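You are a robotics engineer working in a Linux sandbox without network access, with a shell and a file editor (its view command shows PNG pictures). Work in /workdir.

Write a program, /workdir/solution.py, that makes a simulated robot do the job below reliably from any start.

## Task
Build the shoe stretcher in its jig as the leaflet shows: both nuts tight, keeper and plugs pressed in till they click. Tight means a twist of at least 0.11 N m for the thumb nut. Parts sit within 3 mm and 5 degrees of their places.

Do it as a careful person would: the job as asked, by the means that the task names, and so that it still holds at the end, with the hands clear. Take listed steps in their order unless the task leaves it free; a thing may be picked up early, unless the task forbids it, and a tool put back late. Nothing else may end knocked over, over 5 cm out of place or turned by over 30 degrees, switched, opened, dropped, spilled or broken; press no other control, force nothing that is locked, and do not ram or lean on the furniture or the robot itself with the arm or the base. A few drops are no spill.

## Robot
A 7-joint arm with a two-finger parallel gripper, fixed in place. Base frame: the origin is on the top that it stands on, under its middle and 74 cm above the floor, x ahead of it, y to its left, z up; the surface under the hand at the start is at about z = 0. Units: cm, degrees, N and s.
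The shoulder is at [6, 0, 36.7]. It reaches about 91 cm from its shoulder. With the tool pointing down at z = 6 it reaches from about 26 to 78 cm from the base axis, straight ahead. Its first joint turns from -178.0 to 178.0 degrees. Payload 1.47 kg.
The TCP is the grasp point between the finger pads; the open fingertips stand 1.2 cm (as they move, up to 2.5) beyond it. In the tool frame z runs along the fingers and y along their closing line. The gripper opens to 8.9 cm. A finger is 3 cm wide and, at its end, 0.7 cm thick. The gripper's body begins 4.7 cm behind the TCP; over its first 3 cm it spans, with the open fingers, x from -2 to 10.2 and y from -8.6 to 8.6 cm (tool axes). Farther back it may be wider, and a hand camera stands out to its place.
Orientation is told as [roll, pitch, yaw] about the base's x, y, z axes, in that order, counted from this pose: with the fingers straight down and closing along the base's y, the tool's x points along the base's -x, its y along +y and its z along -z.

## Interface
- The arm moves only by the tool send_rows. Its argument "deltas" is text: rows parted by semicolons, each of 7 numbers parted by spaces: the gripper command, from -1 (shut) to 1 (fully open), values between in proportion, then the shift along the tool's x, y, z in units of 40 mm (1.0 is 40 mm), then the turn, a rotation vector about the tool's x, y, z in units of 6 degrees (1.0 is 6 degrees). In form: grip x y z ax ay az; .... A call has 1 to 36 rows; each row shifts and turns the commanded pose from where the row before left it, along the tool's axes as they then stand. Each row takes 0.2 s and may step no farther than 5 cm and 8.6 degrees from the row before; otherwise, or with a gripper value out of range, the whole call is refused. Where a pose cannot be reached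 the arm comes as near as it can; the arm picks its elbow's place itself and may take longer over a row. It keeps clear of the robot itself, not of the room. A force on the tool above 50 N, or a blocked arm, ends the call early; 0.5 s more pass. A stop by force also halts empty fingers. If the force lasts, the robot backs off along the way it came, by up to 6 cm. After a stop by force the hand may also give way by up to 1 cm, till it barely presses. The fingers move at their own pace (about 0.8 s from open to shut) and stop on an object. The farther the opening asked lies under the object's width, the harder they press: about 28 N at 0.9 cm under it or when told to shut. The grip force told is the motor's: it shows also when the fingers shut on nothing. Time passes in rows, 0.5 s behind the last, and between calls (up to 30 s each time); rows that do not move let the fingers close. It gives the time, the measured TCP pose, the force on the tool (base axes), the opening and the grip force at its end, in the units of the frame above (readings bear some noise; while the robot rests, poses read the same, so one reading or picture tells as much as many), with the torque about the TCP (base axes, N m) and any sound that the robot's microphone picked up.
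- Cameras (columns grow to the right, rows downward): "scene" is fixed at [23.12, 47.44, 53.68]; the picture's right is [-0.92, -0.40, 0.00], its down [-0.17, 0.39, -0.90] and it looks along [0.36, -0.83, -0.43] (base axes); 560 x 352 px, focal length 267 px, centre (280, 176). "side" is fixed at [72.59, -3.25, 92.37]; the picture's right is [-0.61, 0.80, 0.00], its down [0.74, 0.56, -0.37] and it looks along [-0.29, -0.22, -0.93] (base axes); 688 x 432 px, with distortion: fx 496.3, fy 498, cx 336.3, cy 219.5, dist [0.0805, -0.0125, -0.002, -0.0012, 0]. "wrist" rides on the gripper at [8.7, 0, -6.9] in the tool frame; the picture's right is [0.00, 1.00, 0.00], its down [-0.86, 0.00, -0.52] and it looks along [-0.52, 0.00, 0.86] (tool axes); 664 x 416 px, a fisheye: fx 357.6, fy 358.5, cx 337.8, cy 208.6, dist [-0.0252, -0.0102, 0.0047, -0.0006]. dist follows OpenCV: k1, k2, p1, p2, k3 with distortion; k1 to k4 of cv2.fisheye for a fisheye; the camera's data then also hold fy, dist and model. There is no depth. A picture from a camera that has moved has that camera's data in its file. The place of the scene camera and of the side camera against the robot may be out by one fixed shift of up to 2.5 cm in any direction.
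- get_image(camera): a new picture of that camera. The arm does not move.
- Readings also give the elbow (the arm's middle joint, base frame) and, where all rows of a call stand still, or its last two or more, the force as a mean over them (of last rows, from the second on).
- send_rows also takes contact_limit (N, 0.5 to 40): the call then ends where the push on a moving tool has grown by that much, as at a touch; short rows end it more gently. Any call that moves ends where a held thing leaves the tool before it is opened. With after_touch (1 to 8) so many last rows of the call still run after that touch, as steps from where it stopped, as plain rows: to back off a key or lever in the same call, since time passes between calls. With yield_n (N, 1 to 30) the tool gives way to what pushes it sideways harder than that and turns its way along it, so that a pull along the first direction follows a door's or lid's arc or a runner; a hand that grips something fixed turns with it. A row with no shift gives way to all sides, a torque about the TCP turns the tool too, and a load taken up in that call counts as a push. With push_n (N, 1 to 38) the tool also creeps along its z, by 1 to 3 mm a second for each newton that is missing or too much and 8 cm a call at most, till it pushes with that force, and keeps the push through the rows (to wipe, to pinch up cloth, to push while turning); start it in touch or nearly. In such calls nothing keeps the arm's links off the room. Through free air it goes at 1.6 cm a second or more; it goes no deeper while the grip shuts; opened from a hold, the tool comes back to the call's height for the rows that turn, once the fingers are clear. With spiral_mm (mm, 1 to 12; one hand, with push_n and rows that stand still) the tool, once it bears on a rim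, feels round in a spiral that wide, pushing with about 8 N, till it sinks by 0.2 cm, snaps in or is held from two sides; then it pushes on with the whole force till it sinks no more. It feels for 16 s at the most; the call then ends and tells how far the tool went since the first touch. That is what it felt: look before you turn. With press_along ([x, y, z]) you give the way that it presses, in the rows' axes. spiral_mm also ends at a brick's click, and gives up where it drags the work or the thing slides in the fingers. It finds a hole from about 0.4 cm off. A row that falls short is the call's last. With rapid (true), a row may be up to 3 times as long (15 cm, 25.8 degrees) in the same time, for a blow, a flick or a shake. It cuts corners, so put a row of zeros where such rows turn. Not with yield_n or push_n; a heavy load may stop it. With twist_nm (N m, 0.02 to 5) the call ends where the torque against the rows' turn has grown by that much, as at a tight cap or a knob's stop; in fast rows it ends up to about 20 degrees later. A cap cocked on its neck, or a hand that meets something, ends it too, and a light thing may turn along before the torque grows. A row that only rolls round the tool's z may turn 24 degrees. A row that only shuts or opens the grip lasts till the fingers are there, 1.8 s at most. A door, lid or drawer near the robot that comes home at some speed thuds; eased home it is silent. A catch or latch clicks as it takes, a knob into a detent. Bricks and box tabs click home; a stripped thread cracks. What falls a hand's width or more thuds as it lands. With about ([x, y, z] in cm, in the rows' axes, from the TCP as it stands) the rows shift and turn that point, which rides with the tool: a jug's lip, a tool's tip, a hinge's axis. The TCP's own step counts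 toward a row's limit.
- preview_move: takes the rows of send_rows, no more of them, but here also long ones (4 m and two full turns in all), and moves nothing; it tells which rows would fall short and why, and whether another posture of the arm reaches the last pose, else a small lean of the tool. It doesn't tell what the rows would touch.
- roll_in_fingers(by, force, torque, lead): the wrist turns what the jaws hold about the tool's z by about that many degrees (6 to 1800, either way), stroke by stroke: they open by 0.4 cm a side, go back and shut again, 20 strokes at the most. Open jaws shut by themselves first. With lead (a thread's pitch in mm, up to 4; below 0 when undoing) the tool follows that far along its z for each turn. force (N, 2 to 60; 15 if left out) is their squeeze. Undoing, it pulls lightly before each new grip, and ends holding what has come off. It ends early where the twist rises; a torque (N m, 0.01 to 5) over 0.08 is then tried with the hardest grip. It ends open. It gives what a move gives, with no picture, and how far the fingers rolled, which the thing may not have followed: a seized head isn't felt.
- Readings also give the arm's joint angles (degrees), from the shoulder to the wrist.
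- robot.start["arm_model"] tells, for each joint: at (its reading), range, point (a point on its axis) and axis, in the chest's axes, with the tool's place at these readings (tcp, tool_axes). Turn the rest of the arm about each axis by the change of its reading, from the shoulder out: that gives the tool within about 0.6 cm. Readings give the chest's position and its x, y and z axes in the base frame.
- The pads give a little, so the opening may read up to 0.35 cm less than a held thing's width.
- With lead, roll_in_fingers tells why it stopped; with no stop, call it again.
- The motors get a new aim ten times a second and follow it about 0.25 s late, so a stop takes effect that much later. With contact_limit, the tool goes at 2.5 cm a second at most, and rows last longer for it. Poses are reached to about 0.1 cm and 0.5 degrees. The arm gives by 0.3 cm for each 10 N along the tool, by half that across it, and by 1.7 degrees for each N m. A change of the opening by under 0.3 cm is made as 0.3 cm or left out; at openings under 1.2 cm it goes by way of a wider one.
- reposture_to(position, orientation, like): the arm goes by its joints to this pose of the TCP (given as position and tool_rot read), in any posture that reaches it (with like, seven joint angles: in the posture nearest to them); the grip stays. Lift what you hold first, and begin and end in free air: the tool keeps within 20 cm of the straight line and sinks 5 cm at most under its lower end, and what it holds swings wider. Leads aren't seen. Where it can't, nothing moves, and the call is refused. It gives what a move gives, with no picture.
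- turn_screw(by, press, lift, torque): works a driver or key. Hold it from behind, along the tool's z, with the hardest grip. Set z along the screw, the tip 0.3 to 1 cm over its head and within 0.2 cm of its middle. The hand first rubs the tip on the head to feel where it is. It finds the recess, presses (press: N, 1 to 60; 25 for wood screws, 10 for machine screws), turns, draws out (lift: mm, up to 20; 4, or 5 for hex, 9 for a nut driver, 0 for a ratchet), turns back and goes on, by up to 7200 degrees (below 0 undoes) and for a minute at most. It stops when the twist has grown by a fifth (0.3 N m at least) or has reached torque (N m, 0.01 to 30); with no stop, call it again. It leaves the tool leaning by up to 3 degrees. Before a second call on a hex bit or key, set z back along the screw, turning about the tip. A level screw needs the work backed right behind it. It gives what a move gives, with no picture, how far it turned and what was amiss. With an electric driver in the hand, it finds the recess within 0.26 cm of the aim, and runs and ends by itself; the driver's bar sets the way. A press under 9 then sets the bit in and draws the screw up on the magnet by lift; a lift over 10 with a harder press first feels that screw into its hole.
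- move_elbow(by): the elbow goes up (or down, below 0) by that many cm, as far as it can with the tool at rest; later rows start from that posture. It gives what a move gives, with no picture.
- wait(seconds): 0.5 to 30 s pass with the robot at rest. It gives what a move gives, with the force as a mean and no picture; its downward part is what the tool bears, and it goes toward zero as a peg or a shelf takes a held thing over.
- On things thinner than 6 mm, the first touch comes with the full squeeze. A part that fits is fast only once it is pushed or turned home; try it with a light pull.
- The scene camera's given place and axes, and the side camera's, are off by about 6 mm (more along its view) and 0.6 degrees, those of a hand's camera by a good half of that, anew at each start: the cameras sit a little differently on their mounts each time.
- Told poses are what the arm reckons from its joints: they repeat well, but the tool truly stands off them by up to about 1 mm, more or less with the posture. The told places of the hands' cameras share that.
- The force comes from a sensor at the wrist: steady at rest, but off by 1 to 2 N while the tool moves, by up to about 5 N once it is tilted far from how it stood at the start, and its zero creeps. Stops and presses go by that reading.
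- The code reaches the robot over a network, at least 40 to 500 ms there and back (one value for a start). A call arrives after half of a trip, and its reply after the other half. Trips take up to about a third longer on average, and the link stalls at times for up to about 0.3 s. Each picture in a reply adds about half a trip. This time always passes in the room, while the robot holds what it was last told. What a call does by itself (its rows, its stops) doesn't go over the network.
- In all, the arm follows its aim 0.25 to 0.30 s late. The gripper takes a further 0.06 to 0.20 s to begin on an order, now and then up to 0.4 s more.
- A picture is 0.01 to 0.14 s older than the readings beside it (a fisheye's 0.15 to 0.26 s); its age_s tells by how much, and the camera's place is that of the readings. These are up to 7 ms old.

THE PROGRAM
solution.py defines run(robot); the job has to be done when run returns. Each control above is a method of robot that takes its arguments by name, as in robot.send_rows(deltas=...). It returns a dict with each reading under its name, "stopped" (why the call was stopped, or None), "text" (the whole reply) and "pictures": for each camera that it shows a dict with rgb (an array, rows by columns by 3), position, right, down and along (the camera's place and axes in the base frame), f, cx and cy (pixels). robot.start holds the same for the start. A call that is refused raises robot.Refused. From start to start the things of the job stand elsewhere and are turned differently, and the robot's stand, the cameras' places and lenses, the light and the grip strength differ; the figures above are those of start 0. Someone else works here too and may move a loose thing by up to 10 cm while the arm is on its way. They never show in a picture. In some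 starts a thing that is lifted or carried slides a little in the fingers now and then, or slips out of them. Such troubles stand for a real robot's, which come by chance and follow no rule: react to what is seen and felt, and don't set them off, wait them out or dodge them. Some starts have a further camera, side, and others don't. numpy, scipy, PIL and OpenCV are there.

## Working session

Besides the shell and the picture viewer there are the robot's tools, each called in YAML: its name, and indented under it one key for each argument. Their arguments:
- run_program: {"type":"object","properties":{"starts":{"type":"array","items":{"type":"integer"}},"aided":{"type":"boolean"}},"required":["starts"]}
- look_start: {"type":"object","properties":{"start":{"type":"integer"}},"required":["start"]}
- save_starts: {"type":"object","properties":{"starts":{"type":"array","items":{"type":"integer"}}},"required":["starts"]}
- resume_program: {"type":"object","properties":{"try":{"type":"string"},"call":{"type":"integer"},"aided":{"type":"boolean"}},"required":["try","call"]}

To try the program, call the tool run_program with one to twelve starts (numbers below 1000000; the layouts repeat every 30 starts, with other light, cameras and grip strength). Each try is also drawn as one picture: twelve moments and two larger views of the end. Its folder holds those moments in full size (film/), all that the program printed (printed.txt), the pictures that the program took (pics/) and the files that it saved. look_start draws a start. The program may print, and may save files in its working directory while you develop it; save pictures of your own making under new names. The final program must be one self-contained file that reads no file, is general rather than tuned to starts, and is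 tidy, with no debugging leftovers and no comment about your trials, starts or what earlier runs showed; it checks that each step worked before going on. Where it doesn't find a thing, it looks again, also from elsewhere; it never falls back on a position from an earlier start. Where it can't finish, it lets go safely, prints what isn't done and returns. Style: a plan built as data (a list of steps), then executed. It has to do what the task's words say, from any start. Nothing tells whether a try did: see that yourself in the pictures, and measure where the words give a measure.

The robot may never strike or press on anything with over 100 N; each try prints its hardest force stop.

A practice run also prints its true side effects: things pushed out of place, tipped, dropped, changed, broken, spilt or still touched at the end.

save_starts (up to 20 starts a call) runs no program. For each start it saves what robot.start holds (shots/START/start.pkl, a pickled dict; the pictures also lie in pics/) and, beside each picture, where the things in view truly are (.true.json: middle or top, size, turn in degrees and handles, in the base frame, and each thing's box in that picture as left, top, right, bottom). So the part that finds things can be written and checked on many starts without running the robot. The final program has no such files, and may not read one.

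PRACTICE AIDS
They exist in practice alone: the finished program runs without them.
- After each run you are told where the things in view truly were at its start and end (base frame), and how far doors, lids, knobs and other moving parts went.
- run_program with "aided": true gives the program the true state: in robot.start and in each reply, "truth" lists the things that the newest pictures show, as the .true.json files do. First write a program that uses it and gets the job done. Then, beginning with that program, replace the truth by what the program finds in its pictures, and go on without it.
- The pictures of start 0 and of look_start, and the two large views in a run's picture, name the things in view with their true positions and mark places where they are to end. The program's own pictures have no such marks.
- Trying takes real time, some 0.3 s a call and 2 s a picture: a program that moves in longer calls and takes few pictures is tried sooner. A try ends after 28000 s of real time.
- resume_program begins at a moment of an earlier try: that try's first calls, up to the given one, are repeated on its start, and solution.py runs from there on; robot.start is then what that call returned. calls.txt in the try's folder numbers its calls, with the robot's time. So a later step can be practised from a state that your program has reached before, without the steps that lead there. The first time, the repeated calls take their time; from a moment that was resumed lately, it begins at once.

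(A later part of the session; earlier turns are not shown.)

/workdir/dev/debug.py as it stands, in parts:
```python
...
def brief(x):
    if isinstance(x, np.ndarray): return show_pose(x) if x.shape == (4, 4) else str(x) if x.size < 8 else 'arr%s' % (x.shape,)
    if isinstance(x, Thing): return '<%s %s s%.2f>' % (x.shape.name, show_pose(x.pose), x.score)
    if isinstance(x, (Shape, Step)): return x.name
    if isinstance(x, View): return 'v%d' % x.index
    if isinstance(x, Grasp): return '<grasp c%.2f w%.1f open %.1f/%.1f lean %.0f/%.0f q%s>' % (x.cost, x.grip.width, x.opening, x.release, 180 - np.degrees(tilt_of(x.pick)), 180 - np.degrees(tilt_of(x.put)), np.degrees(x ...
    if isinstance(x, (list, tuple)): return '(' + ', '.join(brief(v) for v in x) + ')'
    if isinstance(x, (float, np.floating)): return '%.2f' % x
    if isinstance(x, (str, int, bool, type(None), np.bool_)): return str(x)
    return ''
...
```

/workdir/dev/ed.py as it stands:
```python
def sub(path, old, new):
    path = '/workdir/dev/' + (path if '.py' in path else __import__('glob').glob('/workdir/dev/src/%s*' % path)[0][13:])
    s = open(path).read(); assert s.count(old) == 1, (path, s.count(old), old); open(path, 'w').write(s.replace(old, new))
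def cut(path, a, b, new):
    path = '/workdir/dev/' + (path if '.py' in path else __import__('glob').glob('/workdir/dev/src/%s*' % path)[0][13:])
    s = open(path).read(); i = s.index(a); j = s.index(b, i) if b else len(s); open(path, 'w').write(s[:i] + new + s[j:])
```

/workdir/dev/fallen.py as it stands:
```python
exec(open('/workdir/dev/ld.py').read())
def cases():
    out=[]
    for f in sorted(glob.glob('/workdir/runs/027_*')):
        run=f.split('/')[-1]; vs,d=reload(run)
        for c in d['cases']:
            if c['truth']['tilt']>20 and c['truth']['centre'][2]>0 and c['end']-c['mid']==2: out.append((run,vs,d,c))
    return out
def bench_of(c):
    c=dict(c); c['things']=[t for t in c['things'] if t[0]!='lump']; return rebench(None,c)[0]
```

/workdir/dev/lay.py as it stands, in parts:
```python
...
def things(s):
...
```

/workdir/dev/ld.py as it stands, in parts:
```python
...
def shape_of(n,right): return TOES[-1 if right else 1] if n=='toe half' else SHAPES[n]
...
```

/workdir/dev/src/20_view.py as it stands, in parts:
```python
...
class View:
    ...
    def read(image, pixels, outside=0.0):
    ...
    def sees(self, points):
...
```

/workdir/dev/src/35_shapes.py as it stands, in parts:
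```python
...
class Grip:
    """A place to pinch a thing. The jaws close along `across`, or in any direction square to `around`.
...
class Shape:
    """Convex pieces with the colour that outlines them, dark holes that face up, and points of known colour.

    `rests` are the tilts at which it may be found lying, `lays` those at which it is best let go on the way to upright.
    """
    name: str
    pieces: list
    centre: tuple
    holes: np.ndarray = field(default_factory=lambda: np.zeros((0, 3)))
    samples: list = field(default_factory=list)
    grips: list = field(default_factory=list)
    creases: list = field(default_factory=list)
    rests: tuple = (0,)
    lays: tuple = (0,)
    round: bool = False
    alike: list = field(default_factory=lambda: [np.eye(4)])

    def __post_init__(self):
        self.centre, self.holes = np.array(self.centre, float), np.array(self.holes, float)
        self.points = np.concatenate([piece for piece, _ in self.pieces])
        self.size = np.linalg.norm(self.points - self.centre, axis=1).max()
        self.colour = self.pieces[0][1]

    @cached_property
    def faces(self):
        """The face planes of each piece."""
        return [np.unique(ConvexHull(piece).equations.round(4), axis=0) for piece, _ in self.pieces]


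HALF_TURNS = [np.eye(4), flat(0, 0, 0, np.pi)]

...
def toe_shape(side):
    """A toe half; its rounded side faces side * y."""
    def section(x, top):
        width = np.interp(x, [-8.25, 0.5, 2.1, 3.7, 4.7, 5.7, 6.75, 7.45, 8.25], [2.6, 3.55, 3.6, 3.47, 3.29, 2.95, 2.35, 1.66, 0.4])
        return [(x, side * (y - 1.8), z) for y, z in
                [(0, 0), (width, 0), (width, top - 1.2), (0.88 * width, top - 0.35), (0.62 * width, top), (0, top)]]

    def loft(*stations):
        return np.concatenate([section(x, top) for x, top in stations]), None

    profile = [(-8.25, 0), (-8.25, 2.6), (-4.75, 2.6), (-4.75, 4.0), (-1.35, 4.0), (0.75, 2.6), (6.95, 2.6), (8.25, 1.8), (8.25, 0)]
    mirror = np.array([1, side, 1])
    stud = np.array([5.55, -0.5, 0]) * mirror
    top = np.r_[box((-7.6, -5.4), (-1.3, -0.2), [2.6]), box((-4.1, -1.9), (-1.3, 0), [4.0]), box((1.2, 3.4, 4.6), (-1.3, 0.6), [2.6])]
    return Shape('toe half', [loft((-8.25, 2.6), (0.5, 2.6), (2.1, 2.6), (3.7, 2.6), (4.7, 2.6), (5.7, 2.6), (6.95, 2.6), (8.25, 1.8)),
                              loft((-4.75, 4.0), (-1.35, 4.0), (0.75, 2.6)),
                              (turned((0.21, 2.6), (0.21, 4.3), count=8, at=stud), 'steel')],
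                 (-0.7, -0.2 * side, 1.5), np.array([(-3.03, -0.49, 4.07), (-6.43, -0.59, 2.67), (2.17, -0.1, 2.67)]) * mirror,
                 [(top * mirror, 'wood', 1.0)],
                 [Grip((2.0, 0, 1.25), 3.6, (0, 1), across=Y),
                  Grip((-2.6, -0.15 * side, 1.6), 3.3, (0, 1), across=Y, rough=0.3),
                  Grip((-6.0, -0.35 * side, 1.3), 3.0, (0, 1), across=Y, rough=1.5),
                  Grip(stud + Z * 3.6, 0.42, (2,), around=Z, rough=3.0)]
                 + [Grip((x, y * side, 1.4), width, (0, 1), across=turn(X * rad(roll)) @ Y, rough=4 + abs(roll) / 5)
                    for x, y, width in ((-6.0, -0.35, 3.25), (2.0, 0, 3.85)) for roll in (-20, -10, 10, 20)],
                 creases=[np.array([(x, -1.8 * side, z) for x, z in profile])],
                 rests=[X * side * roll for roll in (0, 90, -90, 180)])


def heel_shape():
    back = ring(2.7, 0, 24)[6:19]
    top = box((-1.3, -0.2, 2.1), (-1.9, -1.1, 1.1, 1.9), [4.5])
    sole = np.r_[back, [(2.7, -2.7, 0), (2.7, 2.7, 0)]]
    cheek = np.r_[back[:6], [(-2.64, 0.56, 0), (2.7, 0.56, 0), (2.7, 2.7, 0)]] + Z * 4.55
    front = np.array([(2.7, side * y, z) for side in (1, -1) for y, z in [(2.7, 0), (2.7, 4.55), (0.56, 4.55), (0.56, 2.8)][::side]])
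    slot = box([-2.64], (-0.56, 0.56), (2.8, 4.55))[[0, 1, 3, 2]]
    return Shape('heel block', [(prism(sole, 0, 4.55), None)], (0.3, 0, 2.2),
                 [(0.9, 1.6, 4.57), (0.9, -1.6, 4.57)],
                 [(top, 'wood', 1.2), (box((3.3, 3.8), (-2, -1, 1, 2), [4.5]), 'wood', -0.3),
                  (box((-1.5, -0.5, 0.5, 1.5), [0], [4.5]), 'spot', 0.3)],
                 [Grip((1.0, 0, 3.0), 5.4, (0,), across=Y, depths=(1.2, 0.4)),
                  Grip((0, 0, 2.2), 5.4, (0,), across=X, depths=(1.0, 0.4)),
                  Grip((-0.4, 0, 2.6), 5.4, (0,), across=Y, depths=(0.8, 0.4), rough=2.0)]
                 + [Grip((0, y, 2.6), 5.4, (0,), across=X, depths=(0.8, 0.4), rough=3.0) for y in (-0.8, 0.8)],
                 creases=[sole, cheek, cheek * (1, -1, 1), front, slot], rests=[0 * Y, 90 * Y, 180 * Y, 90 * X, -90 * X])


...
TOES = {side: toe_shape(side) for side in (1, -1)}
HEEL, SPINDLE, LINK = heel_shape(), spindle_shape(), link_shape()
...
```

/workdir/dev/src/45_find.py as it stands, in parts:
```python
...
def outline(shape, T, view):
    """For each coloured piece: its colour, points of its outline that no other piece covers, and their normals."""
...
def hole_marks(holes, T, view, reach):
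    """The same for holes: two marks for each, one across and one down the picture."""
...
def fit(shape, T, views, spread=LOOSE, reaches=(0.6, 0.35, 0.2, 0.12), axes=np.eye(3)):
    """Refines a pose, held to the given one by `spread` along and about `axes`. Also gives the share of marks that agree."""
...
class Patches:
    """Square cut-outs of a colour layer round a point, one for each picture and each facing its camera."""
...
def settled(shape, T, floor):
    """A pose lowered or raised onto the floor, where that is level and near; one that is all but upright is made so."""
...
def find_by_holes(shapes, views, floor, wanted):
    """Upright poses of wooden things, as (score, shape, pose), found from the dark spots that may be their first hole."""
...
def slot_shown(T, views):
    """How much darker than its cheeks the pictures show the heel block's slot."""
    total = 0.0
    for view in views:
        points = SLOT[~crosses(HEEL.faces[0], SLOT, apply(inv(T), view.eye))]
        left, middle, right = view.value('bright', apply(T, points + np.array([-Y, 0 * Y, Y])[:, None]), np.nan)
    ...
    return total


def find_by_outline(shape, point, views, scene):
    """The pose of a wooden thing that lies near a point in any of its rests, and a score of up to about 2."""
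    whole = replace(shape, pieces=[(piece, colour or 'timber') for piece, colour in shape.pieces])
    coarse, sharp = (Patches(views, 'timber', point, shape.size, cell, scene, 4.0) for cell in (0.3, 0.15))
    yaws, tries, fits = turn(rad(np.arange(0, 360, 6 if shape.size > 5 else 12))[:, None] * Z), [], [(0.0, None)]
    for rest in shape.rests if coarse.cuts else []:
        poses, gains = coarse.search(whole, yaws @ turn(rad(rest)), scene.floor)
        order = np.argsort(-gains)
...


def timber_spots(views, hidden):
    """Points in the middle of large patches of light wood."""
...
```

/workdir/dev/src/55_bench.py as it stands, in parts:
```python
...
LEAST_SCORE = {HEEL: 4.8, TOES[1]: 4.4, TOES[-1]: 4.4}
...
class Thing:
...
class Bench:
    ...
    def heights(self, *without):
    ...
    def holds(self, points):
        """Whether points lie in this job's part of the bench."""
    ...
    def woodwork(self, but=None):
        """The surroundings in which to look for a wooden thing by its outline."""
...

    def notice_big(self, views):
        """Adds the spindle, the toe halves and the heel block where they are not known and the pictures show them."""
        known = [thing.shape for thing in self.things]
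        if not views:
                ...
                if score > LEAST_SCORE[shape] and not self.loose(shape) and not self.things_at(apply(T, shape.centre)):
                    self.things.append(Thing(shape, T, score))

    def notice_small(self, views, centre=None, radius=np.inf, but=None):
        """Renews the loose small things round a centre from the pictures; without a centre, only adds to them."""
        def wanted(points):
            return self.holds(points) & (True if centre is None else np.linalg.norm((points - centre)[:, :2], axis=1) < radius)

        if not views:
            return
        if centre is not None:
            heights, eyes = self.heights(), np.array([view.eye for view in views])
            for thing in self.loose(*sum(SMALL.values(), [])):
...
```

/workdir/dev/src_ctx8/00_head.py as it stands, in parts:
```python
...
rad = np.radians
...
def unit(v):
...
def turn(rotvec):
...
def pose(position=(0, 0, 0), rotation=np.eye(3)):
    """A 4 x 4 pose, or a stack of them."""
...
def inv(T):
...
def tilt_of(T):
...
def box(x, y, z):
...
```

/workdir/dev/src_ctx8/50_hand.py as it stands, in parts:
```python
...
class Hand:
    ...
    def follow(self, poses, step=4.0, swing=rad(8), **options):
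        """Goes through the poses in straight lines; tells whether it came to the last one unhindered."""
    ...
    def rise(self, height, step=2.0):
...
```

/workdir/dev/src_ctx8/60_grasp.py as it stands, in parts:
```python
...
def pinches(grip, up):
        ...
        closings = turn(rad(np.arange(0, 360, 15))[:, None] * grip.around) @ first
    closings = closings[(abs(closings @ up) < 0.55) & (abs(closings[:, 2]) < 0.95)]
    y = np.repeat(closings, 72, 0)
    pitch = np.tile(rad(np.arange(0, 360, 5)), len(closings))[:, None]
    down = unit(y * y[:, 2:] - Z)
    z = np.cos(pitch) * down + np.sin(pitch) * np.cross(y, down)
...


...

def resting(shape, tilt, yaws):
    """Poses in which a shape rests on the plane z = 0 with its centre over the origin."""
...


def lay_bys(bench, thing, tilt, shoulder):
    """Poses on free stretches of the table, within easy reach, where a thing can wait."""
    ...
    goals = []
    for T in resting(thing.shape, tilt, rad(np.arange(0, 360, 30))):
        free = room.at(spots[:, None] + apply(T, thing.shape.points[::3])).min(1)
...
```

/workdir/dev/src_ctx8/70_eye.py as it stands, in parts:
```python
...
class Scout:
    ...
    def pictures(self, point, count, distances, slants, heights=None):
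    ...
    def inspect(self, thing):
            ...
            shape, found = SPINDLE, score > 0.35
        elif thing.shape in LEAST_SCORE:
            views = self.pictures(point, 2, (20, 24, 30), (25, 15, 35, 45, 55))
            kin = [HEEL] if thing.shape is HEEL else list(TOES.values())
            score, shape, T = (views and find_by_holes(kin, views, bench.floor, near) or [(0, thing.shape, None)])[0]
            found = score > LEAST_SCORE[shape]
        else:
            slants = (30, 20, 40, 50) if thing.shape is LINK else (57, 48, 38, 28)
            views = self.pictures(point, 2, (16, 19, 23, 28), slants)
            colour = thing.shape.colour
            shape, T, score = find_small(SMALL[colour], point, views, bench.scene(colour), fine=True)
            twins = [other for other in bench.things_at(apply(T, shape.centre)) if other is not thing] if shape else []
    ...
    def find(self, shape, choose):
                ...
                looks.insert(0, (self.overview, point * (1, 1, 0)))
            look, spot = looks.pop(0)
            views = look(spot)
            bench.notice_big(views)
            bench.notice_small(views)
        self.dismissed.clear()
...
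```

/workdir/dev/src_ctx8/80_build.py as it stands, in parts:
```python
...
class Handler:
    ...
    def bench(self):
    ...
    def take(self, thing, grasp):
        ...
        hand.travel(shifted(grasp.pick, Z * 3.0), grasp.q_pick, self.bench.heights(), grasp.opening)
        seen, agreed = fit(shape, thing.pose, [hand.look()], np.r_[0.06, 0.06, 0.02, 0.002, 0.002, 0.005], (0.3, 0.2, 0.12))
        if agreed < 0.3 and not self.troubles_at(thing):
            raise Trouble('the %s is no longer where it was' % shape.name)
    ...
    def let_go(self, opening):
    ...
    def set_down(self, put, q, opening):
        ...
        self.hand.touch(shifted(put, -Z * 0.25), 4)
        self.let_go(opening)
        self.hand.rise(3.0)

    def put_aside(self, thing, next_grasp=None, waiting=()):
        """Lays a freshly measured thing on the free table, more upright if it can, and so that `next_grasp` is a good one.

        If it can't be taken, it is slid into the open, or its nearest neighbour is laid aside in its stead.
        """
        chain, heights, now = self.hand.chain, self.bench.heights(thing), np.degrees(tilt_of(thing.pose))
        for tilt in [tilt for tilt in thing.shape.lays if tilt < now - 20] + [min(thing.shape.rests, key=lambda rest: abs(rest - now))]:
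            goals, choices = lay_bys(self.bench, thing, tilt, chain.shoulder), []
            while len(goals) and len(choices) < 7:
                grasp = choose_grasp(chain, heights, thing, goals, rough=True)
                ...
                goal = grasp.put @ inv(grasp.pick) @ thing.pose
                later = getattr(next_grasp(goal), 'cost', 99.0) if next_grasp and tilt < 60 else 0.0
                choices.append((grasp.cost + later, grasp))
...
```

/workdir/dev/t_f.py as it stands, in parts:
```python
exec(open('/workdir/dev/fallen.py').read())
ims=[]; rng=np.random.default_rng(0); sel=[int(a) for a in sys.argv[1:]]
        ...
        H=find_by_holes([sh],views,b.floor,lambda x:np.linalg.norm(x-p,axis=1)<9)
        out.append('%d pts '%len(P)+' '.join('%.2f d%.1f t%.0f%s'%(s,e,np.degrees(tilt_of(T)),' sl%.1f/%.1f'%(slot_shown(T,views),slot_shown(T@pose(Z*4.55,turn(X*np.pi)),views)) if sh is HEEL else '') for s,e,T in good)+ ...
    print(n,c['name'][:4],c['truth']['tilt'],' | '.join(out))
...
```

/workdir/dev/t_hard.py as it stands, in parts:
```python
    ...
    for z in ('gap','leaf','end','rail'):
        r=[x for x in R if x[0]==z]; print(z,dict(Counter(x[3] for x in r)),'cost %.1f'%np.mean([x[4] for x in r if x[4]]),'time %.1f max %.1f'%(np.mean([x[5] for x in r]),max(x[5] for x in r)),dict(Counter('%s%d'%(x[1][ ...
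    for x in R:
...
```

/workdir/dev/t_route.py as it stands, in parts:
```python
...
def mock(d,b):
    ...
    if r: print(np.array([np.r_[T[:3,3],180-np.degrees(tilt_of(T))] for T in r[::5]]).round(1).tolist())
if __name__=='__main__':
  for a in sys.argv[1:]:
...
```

View /workdir/dev/o.png

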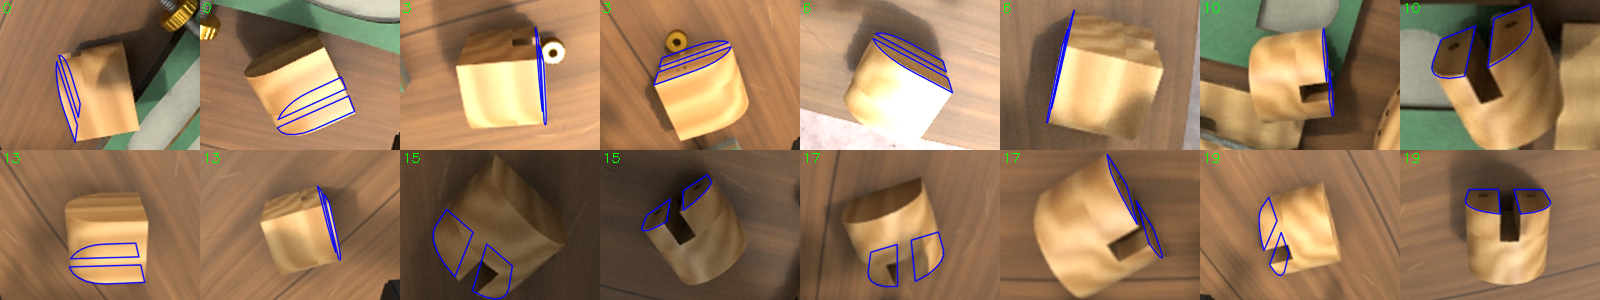

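```bash
cd /workdir/dev; export OMP_NUM_THREADS=1; python - <<'E'
from ed import *
# shapes
sub('35','''    `rests` are the tilts at which it may be found lying, `lays` those at which it is best let go on the way to upright.
''','''    `rests` are the tilts at which it may be found lying, `lays` those at which it is best let go on the way to upright:
    degrees about its y, or else rotation vectors. Wooden pieces have no colour.
''')
sub('35','''    @cached_property
    def faces(self):''','''    @cached_property
    def outlined(self):
        """The same shape, with its wood as a colour."""
        return self if self.colour else replace(self, pieces=[(piece, colour or 'timber') for piece, colour in self.pieces])

    @cached_property
    def faces(self):''')
sub('35','''HALF_TURNS = [''','''def tipped(tilt):
    return turn(rad(tilt * Y if np.isscalar(tilt) else tilt))


HALF_TURNS = [''')
cut('35','''                 + [Grip((x, y * side, 1.4), width, (0, 1), across=turn(X * rad(roll)) @ Y''','def heel_shape','''                 + [Grip((x, y * side, 1.4), width, (0, 1), across=turn(X * rad(roll)) @ Y, rough=4 + abs(roll) / 5)
                    for x, y, width in ((-6.0, -0.35, 3.25), (2.0, 0, 3.85)) for roll in (-20, -10, 10, 20)]
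                 + [Grip((x, y * side, top / 2), top, (0, 1), across=Z, depths=(0.8, 0.5), rough=0.1 * abs(x + 1))
                    for x, top, outer in ((-3.0, 4.0, 0.3), (2.9, 2.6, 0.5), (-6.6, 2.6, 0.1)) for y in (outer, -1.2)],
                 creases=[np.array([(x, -1.8 * side, z) for x, z in profile])],
                 rests=[X * roll for roll in (0, 90, -90, 180)], lays=[X * side * roll for roll in (0, 37, -39, 128, -132)])


''')
sub('35','''rests=[0 * Y, 90 * Y, 180 * Y, 90 * X, -90 * X])''','''rests=(0, 90, 180, 90 * X, -90 * X), lays=(0, 90, 90 * X, -90 * X))''')
# finding
sub('45','''    whole = replace(shape, pieces=[(piece, colour or 'timber') for piece, colour in shape.pieces])
    coarse, sharp = (Patches(views, 'timber\'''','''    whole = shape.outlined
    coarse, sharp = (Patches(views, 'timber\'''')
sub('45','yaws @ turn(rad(rest))','yaws @ tipped(rest)')
sub('45','''    """How much darker than its cheeks the pictures show the heel block's slot."""
    total = 0.0
    for view in views:
''','''    """How clearly the pictures show the heel block's holes, and its slot as darker than the cheeks."""
    total = 0.0
    for view in views:
        total += sum(clarity[0] for *_, clarity in hole_marks(HEEL.holes, T, view, 0.3))
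''')
sub('55','''    def notice_big(self, views):
        """Adds the spindle, the toe halves and the heel block where they are not known and the pictures show them."""
''','''    def notice_big(self, views, least=1.05):
        """Adds the spindle, the toe halves and the heel block where they are not known and the pictures show them.

        A wooden part that does not show its holes has to score `least` by its outline.
        """
''')
sub('55','''                    self.things.append(Thing(shape, T, score))

    def notice_small''','''                    self.things.append(Thing(shape, T, score))
        while missing := [shape for shape in LEAST_SCORE if all(thing.shape is not shape for thing in self.things)]:
            scene = self.woodwork()
            spots = timber_spots(views, scene.hidden)
            found = [Thing(shape, *find_by_outline(shape, spot, [view for view in views if view.sees(spot)], scene))
                     for spot in spots[self.holds(spots)] for shape in missing]
            if all(thing.score < least for thing in found):
                break
            self.things.append(max(found, key=lambda thing: thing.score))

    def notice_small''')
cut('70','''        elif thing.shape in LEAST_SCORE:
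            views = self.pictures(point, 2, (20''','''        else:
            slants = (30, 20''','''        elif thing.shape in LEAST_SCORE:
            views = self.pictures(point, 2, (20, 24, 30), (25, 15, 35, 45, 55))
            kin = [HEEL] if thing.shape is HEEL else list(TOES.values())
            score, shape, T = (views and find_by_holes(kin, views, bench.floor, near) or [(0, thing.shape, None)])[0]
            found = score > LEAST_SCORE[shape]
            if not found and find_by_outline(thing.shape, point, views, bench.woodwork(thing))[1] > 0.55:
                views += self.pictures(point, 3, (21, 25, 30), (52, 42, 32))
                shape, (T, score) = thing.shape, find_by_outline(thing.shape, point, views, bench.woodwork(thing))
                found = score > 0.72
''')
sub('70','''            look, spot = looks.pop(0)
            views = look(spot)
            bench.notice_big(views)
''','''            elif shape in LEAST_SCORE:
                bench.things = [thing for thing in bench.things if thing not in doubts]
            look, spot = looks.pop(0)
            views = look(spot)
            bench.notice_big(views, 1.05 if len(looks) > 7 else 0.6)
''')
# grasping
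sub('60','''    closings = closings[(abs(closings @ up) < 0.55) & (abs(closings[:, 2]) < 0.95)]
''','''    closings = closings[abs(closings @ up) < 0.55]
''')
sub('60','down = unit(y * y[:, 2:] - Z)','down = unit(y * y[:, 2:] - Z + 1e-6 * np.cross(y, X))')
cut('60','def resting(','def lay_bys','''def resting(shape, attitude, yaws):
    """Poses in which a shape rests on the plane z = 0 with its centre over the origin."""
    rotations = turn(yaws[:, None] * Z) @ attitude
    return pose(-(rotations @ shape.centre) * (1, 1, 0) - Z * (shape.points @ attitude[2]).min(), rotations)


''')
sub('60','def lay_bys(bench, thing, tilt, shoulder):','def lay_bys(bench, thing, attitude, shoulder):')
sub('60','resting(thing.shape, tilt, rad','resting(thing.shape, attitude, rad')
sub('80','''        chain, heights, now = self.hand.chain, self.bench.heights(thing), np.degrees(tilt_of(thing.pose))
        for tilt in [tilt for tilt in thing.shape.lays if tilt < now - 20] + [min(thing.shape.rests, key=lambda rest: abs(rest - now))]:
            goals, choices = lay_bys(self.bench, thing, tilt, chain.shoulder), []
''','''        chain, heights, now = self.hand.chain, self.bench.heights(thing), tilt_of(thing.pose)
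        as_it_is = min(map(tipped, thing.shape.rests), key=lambda rest: abs(tilt_of(rest) - now) - 0.02 * rest[2] @ thing.pose[2, :3])
        for attitude in [lay for lay in map(tipped, thing.shape.lays) if tilt_of(lay) < now - rad(20)] + [as_it_is]:
            goals, choices = lay_bys(self.bench, thing, attitude, chain.shoulder), []
            ready = next_grasp and tilt_of(attitude) < rad(60 if thing.shape.size < 3.5 else 10)
''')
sub('80','''if next_grasp and tilt < 60 else 0.0''','''if ready else 0.0''')
sub('80','''        self.let_go(opening)
        self.hand.rise(3.0)

    def put_aside''','''        self.let_go(opening)
        if abs(put[2, 1]) > 0.6:  # the thing rests on the lower finger
            self.hand.follow([self.hand.aim @ pose(-Z * 3.0)], 0.4)
        self.hand.rise(3.0)

    def put_aside''')
sub('80','''        seen, agreed = fit(shape, thing.pose, [hand.look()], np.r_[0.06, 0.06, 0.02, 0.002, 0.002, 0.005], (0.3, 0.2, 0.12))
''','''        seen, agreed = fit(shape.outlined if tilt_of(thing.pose) > rad(20) else shape, thing.pose, [hand.look()],
                           np.r_[0.06, 0.06, 0.02, 0.002, 0.002, 0.005], (0.3, 0.2, 0.12))
''')
E
cat > t_x.py <<'E'
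exec(open('/workdir/dev/fallen.py').read()); exec(open('/workdir/dev/t_route.py').read().split("if __name__")[0].split('\n',2)[2])
sh=TOES[1]; g=box(np.arange(-8.3,8.3,.1),np.arange(-1.85,1.9,.1),np.arange(.05,4.1,.1)); ins=np.any([(g@f[:,:3].T+f[:,3]).max(1)<0 for f in sh.faces[:2]],0); print('com',g[ins].mean(0),ins.sum()*.001, 'heel size',HEEL.size,sh.size)
sel=[int(a) for a in sys.argv[1:]]
for n,(run,vs,d,c) in enumerate(cases()):
    if sel and n not in sel: continue
    b=bench_of(c); sh=shape_of(c['name'],c['right']); p=np.array(c['truth']['centre']); views=vs[c['first']:c['end']]
    T,s=find_by_outline(sh,p,views,b.woodwork()); me=Thing(sh,settled(sh,T,b.floor)); b.things.append(me); B,h=mock(d,b); B.g=None
    B.take=lambda th,gr:setattr(B,'g',gr); B.set_down=lambda *a:None; t=time.time(); B.scout.inspect=lambda th:print('neighbour',th.shape.name,end=' ')
    try: B.put_aside(me)
    except Trouble as e: print(e,end=' ')
    g=B.g; print(n,sh.name[:4],'%.2f'%s,T[2,:3].round(1),'%.0fs'%(time.time()-t), g and ('cost %.1f'%g.cost,np.round(g.grip.centre,1),g.grip.across,'lean %.0f/%.0f'%(180-np.degrees(tilt_of(g.pick)),180-np.degrees(tilt_of(g.put))),'to %.0f'%np.degrees(tilt_of(g.put@inv(g.pick)@me.pose)),'%.1f/%.1f'%(g.opening,g.release)),flush=True)
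E
timeout 570 python t_x.py
```

```text
com [-0.569 -0.281  1.506] 141.948 heel size 4.309582346353299 9.214797881668376
0 heel 1.94 [-0.  1.  0.] 0s ('cost 6.4', array([0. , 0.8, 2.6]), array([1., 0., 0.]), 'lean 44/45', 'to 0', '6.8/6.8')
1 toe  1.29 [ 0.   0.2 -1. ] 1s ('cost 6.4', array([2. , 0. , 1.2]), array([0., 1., 0.]), 'lean 9/52', 'to 128', '5.0/5.0')
neighbour plug 2 toe  1.20 [0.1 0.8 0.6] 0s None
3 heel 1.78 [ 0.  1. -0.] 0s ('cost 5.7', array([0. , 0. , 2.2]), array([1., 0., 0.]), 'lean 21/70', 'to 0', '6.8/6.8')
4 toe  1.20 [ 0.1 -1.  -0. ] 0s ('cost 6.3', array([ 5.6, -0.5,  3.6]), None, 'lean 33/60', 'to 0', '1.8/1.8')
5 toe  1.48 [ 0.2 -1.  -0.2] 1s ('cost 10.5', array([5.6, 0.5, 3.6]), None, 'lean 22/52', 'to 37', '1.8/1.8')
6 heel 1.66 [ 0.  1. -0.] 0s ('cost 5.5', array([0. , 0. , 2.2]), array([1., 0., 0.]), 'lean 25/65', 'to 0', '6.8/6.8')
7 toe  1.12 [ 0.1  1.  -0. ] 0s ('cost 6.9', array([5.6, 0.5, 3.6]), None, 'lean 26/65', 'to 0', '1.8/1.8')
8 toe  1.54 [-0.  1.  0.] 0s ('cost 7.7', array([ 5.6, -0.5,  3.6]), None, 'lean 20/70', 'to 0', '1.8/1.8')
9 toe  1.61 [ 0.1  1.  -0. ] 1s ('cost 6.8', array([5.6, 0.5, 3.6]), None, 'lean 70/20', 'to 0', '1.8/1.8')
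10 heel 1.83 [-1. -0.  0.] 0s ('cost 5.6', array([-0.4,  0. ,  2.6]), array([0., 1., 0.]), 'lean 29/60', 'to 0', '6.8/6.8')
11 toe  1.69 [0. 1. 0.] 0s ('cost 7.0', array([ 5.6, -0.5,  3.6]), None, 'lean 19/70', 'to 0', '1.8/1.8')
neighbour spindle 12 toe  0.86 [-0.1 -0.9 -0.4] 1s None
13 heel 2.05 [-0.  1. -0.] 0s ('cost 6.1', array([0. , 0.8, 2.6]), array([1., 0., 0.]), 'lean 35/55', 'to 0', '6.8/6.8')
14 toe  0.91 [-0.1  1.   0.1] 0s ('cost 6.0', array([5.6, 0.5, 3.6]), None, 'lean 34/50', 'to 0', '1.8/1.8')
15 heel 1.65 [-1.  0.  0.] 0s ('cost 5.8', array([-0.4,  0. ,  2.6]), array([0., 1., 0.]), 'lean 40/50', 'to 0', '6.8/6.8')
16 toe  1.83 [0.1 1.  0. ] 1s ('cost 8.6', array([5.6, 0.5, 3.6]), None, 'lean 20/75', 'to 0', '1.8/1.8')
17 heel 1.76 [-1. -0. -0.] 0s ('cost 5.8', array([-0.4,  0. ,  2.6]), array([0., 1., 0.]), 'lean 31/60', 'to 0', '6.8/6.8')
18 toe  1.24 [0.  1.  0.1] 0s ('cost 6.7', array([ 5.6, -0.5,  3.6]), None, 'lean 25/60', 'to 0', '1.8/1.8')
19 heel 2.08 [-1.  0. -0.] 0s ('cost 5.4', array([-0.4,  0. ,  2.6]), array([0., 1., 0.]), 'lean 35/55', 'to 0', '6.8/6.8')
20 toe  1.62 [ 0.  -1.   0.2] 0s ('cost 6.0', array([ 5.6, -0.5,  3.6]), None, 'lean 26/55', 'to 0', '1.8/1.8')
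21 toe  1.62 [-0. -1. -0.] 5s ('cost 8.4', array([-3. , -0.3,  2. ]), array([0., 0., 1.]), 'lean 1/53', 'to 37', '5.4/4.5')
```

```bash
cd /workdir/dev; cat mk; wc -l src/*.py; cat debug.py; cat collect3.py; ls runs ../runs 2>/dev/null | tail -30
```

```text
#!/bin/bash
cd /workdir/dev; cat src/*.py $1 debug.py > ../solution.py; python -m py_compile ../solution.py && python -m pyflakes ../solution.py 2>/dev/null | grep -v 'imported but\|redefinition' | head
   112 src/00_head.py
    65 src/10_arm.py
   173 src/20_view.py
    97 src/30_jig.py
   168 src/35_shapes.py
   163 src/40_space.py
   443 src/45_find.py
   227 src/50_hand.py
   149 src/55_bench.py
   215 src/60_grasp.py
   138 src/70_eye.py
   452 src/80_build.py
  2402 total


# ================================================================ DEV ONLY
import pickle, time, traceback, functools, os
np.set_printoptions(precision=2, suppress=True, linewidth=200)
LOG = open('log.txt', 'w'); DATA = dict(views=[], events=[]); STATE = dict(b=None, calls=0, depth=0, t0=time.process_time())
def log(*a): print('  ' * STATE['depth'] + ' '.join(str(x) for x in a), file=LOG, flush=True)
def show_pose(T):
    b = STATE['b'].scout.bench
    P = T if b is None else inv(b.jig) @ T
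    return '%s y%.1f t%.1f' % (P[:3, 3], np.degrees(yaw_of(P)), np.degrees(tilt_of(P)))
def brief(x):
    if isinstance(x, np.ndarray): return show_pose(x) if x.shape == (4, 4) else str(x) if x.size < 8 else 'arr%s' % (x.shape,)
    if isinstance(x, Thing): return '<%s %s s%.2f>' % (x.shape.name, show_pose(x.pose), x.score)
    if isinstance(x, (Shape, Step)): return x.name
    if isinstance(x, View): return 'v%d' % x.index
    if isinstance(x, Grasp): return '<grasp c%.2f w%.1f open %.1f/%.1f lean %.0f/%.0f q%s>' % (x.cost, x.grip.width, x.opening, x.release, 180 - np.degrees(tilt_of(x.pick)), 180 - np.degrees(tilt_of(x.put)), np.degrees(x.q_pick).round())
    if isinstance(x, (list, tuple)): return '(' + ', '.join(brief(v) for v in x) + ')'
    if isinstance(x, (float, np.floating)): return '%.2f' % x
    if isinstance(x, (str, int, bool, type(None), np.bool_)): return str(x)
    return ''
def traced(owner, name, dump=False):
    f = owner[name] if isinstance(owner, dict) else getattr(owner, name)
    @functools.wraps(f)
    def g(*a, **k):
        name == 'choose_grasp' or log('>', name, *[brief(x) if not isinstance(x, (Grasp, np.ndarray)) else '' for x in a], '[call %d, t %.0f]' % (STATE['calls'], STATE['b'].hand.reply['clock']))
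        if dump:
            b = STATE['b'].bench
            DATA['events'].append(dict(name=name, view=len(DATA['views']), things=[(t.shape.name, t.shape is TOES[-1], t.pose.copy(), t.fitted, t in a) for t in b.things], jig=b.jig, board=b.board, leaflet=b.leaflet))
        STATE['depth'] += 1
        try: r = f(*a, **k)
        except Trouble as e: log('TROUBLE', e); raise
        finally: STATE['depth'] -= 1
        if name in ('inspect', 'choose_grasp', 'screw', 'press'): log('<', name, brief(r), *[brief(x) + truth_of(x) for x in a if isinstance(x, Thing) and name == 'inspect'])
        return r
    owner.__setitem__(name, g) if isinstance(owner, dict) else setattr(owner, name, g)
def truth_of(t):
    if not STATE.get('truth'): return ''
    c = apply(t.pose, (t.shape.points.min(0) + t.shape.points.max(0)) / 2)
    u = min(STATE['truth'], key=lambda u: np.linalg.norm(c - u['centre']))
    return ' TRUE %s d%s dyaw %.1f tilt %s' % (u['name'], c - u['centre'], np.degrees(wrap(yaw_of(t.pose) - rad(u['yaw']))), u['tilt'])
_look = Hand.look
def look(self):
    v = _look(self); v.index = len(DATA['views']); d = STATE['last']; STATE['truth'] = d.get('truth')
    p = dict(d['pictures']['wrist']); p['rgb'] = cv2.imencode('.png', np.uint8(p['rgb']))[1]
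    DATA['views'].append(dict(tag='', pic=p, hand=v.hand, opening=v.opening, truth=d.get('truth'), joints=self.joints))
    log('view', v.index, 'q', np.degrees(self.joints).round())
    return v
Hand.look = look
_fit = fit
def fit(shape, T, views, *a, **k):
    r = _fit(shape, T, views, *a, **k)
    import sys
    if sys._getframe(1).f_code.co_name not in ('find_small', 'find_by_holes', 'find_spindle', 'fit_spindle', 'levelled', '<listcomp>'):
        log('fit', shape.name, brief(views), 'moved', apply(r[0], shape.centre) - apply(T, shape.centre), np.degrees(turn_of(r[0][:3, :3] @ T[:3, :3].T)), 'agreed %.2f' % r[1], '->', show_pose(r[0]), truth_of(Thing(shape, r[0])).replace(' TRUE ', 'T ') if sys._getframe(1).f_code.co_name != '<genexpr>' else '')
        DATA['events'].append(dict(name='fit', shape=shape.name, right=shape.name == 'toe half' and shape.centre[1] > 0, views=[v.index for v in views], before=T, after=r[0], by=sys._getframe(1).f_code.co_name))
    return r
class Spy:
    def __init__(self, robot): self.r = robot; self.start = robot.start; self.Refused = robot.Refused
    def __getattr__(self, name):
        def call(**k):
            STATE['calls'] += 1; d = STATE['last'] = getattr(self.r, name)(**k)
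            opts = {a: b for a, b in k.items() if a not in ('deltas', 'press_along')}
            extra = [key for key in d if key not in ('position', 'tool_rot', 'ft_force', 'wrist_torque', 'width', 'finger_force', 'joint angles', 'elbow', 'clock', 'stopped', 'text', 'pictures', 'truth', 'chest position', 'chest axes', 'mean force', 'stops so far') and 'joints allow' not in key and 'stopped in' not in key]
            if name != 'get_image' and (opts or d.get('stopped') or extra):
                log('#%d' % STATE['calls'], name, opts if name != 'reposture_to' else '', 'p%s q%s F%s M%s w%.2f' % (d['position'], np.int32(d['joint angles']), d['ft_force'], d['wrist_torque'], d['width']), (d['stopped'] or '').replace("the force on the tool changed by as much as was asked; the commanded pose now lies on the row's line, as far along as the tool got", 'TOUCH').replace('; the commanded pose is now the measured one', ''), {x: d[x] for x in extra} or '',
                    *[l for l in d['text'].splitlines() if l.split(':')[0] not in d and l.strip() and l != d['stopped'] and 'joints allow' not in l])
            return d
        return call
for n in ('take', 'nudge', 'put_aside', 'recover', 'set_down'): traced(Handler, n)
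for n in ('insert', 'press', 'screw', 'check', 'do', 'adopt'): traced(Builder, n)
def after(owner, name, tell):
    f = getattr(owner, name)
    def g(self, *a, **k):
        r = f(self, *a, **k); tell(self, r, *a); return r
    setattr(owner, name, g)
after(Hand, 'touch', lambda h, r, goal, *a: log('touch', r, h.pose[:3, 3] - goal[:3, 3]))
after(Hand, 'feel_round', lambda h, r: log('spiral', h.pose[:3, 3] - STATE['b'].grasp.put[:3, 3]))
after(Hand, 'bear_down', lambda h, r, most, floor: log('pushed %.0f N clicked %s over floor %.2f' % (r[0], h.clicked, r[1][2] - floor) if most > 20 else 'leaned %.0f N %s' % (r[0], r[1] - STATE['b'].put[:3, 3])))
after(Handler, 'look_in_hand', lambda b, r: log('in hand', truth_of(Thing(b.thing.shape, b.hand.pose @ b.held))))
_tap = Builder.tap_in
def tap_in(self, step, put): self.put = put; return _tap(self, step, put)
Builder.tap_in = tap_in
traced(Scout, 'inspect', True); traced(Scout, 'survey'); traced(globals(), 'choose_grasp')
_fit_jig = fit_jig
def fit_jig(views, jig, *a):
    r = _fit_jig(views, jig, *a); log('jig moved', r[:2, 3] - jig[:2, 3], np.degrees(wrap(yaw_of(r) - yaw_of(jig))).round(2)); return r
_init = Builder.__init__
def init(self, robot): _init(self, robot); STATE['b'] = self
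Builder.__init__ = init
for n in ('notice_big', 'notice_small'):
    def wrapn(f, n=n):
        def g(self, *a, **k):
            before = list(self.things); f(self, *a, **k)
            for t in before:
                if t not in self.things: log(n, '-', brief(t))
            for t in self.things:
                if t not in before: log(n, '+', brief(t), truth_of(t) if len(a[0]) < 3 else '')
        return g
    setattr(Bench, n, wrapn(getattr(Bench, n)))
_run = globals().get('main', run)
def run(robot):
    try: _run(Spy(robot))
    except Exception: traceback.print_exc(file=LOG); print('CRASH', traceback.format_exc().splitlines()[-1])
    b = STATE['b']; DATA.update(mount=b.hand.lens.mount, gains=b.hand.lens.gains, arm={k: robot.start[k] for k in ('arm_model', 'chest position')})
    if b.bench: DATA.update(jig=b.bench.jig, board=b.bench.board, leaflet=b.bench.leaflet)
    pickle.dump(DATA, open('data.pkl', 'wb')); log('end calls %d views %d clock %.0f cpu %.0f' % (STATE['calls'], len(DATA['views']), b.hand.reply['clock'], time.process_time() - STATE['t0']))


def spill(B, dice, where=None):
    """DEV: carries the held thing somewhere and drops it at a tilt."""
    hand, b, thing = B.hand, B.bench, B.thing
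    H = b.heights(thing)
    for _ in range(400):
        kind = where or dice.choice(['table', 'table', 'board', 'jig'])
        p = (apply(b.jig, (dice.uniform(-40, 35), dice.uniform(-24, 14), 0)) if kind == 'table' else
             apply(b.board, (dice.uniform(-16, 16), dice.uniform(-4, 2), 0)) if kind == 'board' else apply(b.jig, (dice.uniform(-14, 14), dice.uniform(-5, 5), 0)))
        if not 32 < np.linalg.norm((p - hand.chain.shoulder)[:2]) < 62 or min([t.distance(p) for t in b.things if t is not thing and t.shape.size > 2.4] + [99]) < thing.shape.size * 0.8:
            continue
        T = pose(p * (1, 1, 0) + Z * dice.uniform(7, 14), hand_axes(dice.uniform(0, 6.28), rad(dice.uniform(-60, 60)) * (thing.shape is HEEL), rad(dice.uniform(-75, 75))))
        q, ok = hand.chain.solve(T[None])
        if ok[0] and np.degrees(tilt_of(T @ B.held)) > 45 and hand.clearance(T[None], q, H, hand.opening)[0] > 2.5 and hand.route(T, q[0], H) is not None:
            hand.travel(T, q[0], H); hand.set_opening(8.89); hand.rise(6.0)
            log('SPILLED', thing.shape.name, kind, p)
            return T[:3, 3] * (1, 1, 0)
    raise Trouble('no spill place')


def main(robot):
    B = Builder(robot); S = B.scout; hand = B.hand; S.survey(); b = B.bench; DATA['cases'] = []
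    dice = np.random.default_rng(int(abs(robot.start['position'][0] * 1000 + robot.start['joint angles'][0] * 77)))
    for shape, name in ((HEEL, 'heel'), (TOES[1], 'toe'), (TOES[-1], 'toe')):
        for again in range(2):
            try:
                thing = S.find(shape, lambda things: things[0])
                grasp = choose_grasp(hand.chain, b.heights(thing), thing, lay_bys(b, thing, 0, hand.chain.shoulder), rough=True)
                if grasp is None: break
                B.take(thing, grasp); spot = spill(B, dice); b.things.remove(thing); B.thing = None
                first = len(DATA['views']); S.pictures(spot, 2, (30, 36, 43), (25, 15, 35, 45))
                truth = [t for r in DATA['views'][first:] for t in r['truth'] if name in t['name']]
                truth = [t for t in truth if all(np.linalg.norm(o.middle - t['centre']) > 2.0 for o in b.things if o.shape in LEAST_SCORE or o.shape.name == 'lump')]
                t = min(truth, key=lambda t: np.linalg.norm(spot - t['centre'])); c = np.array(t['centre'])
                mid = len(DATA['views']); views = S.pictures(c + dice.normal(0, 1, 3) * (1, 1, 0), 2, (20, 24, 30), (25, 15, 35, 45, 55))
                end = len(DATA['views']); S.overview(c * (1, 1, 0) + dice.normal(0, 8, 3) * (1, 1, 0))
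                DATA['cases'].append(dict(name=shape.name, right=shape is TOES[-1], truth=t, spot=spot, first=first, mid=mid, end=end, jig=b.jig, board=b.board, leaflet=b.leaflet,
                                          things=[(o.shape.name, o.shape is TOES[-1], o.pose.copy(), False, False) for o in b.things]))
                print(name, 'tilt', t['tilt'], end='; ')
                if t['tilt'] > 20:
                    lump = Shape('lump', [(box((-shape.size, shape.size), (-3, 3), (-2, 3)), None)], (0, 0, 0)); b.things.append(Thing(lump, flat(*c, rad(t['yaw'])))); break
                b.notice_big(views)
            except (Trouble, ValueError) as e:
                log('gave up', e); B.recover(); break
024_start17
024_start18
024_start19
024_start20
024_start21
024_start22
024_start23
024_start24
024_start3
025_start16
025_start19
025_start21
025_start22
025_start25
025_start26
025_start27
025_start28
025_start29
026_start16
026_start21
027_start30
027_start31
027_start32
027_start34
027_start35
027_start37
027_start39
027_start40
027_start42
027_start43
```

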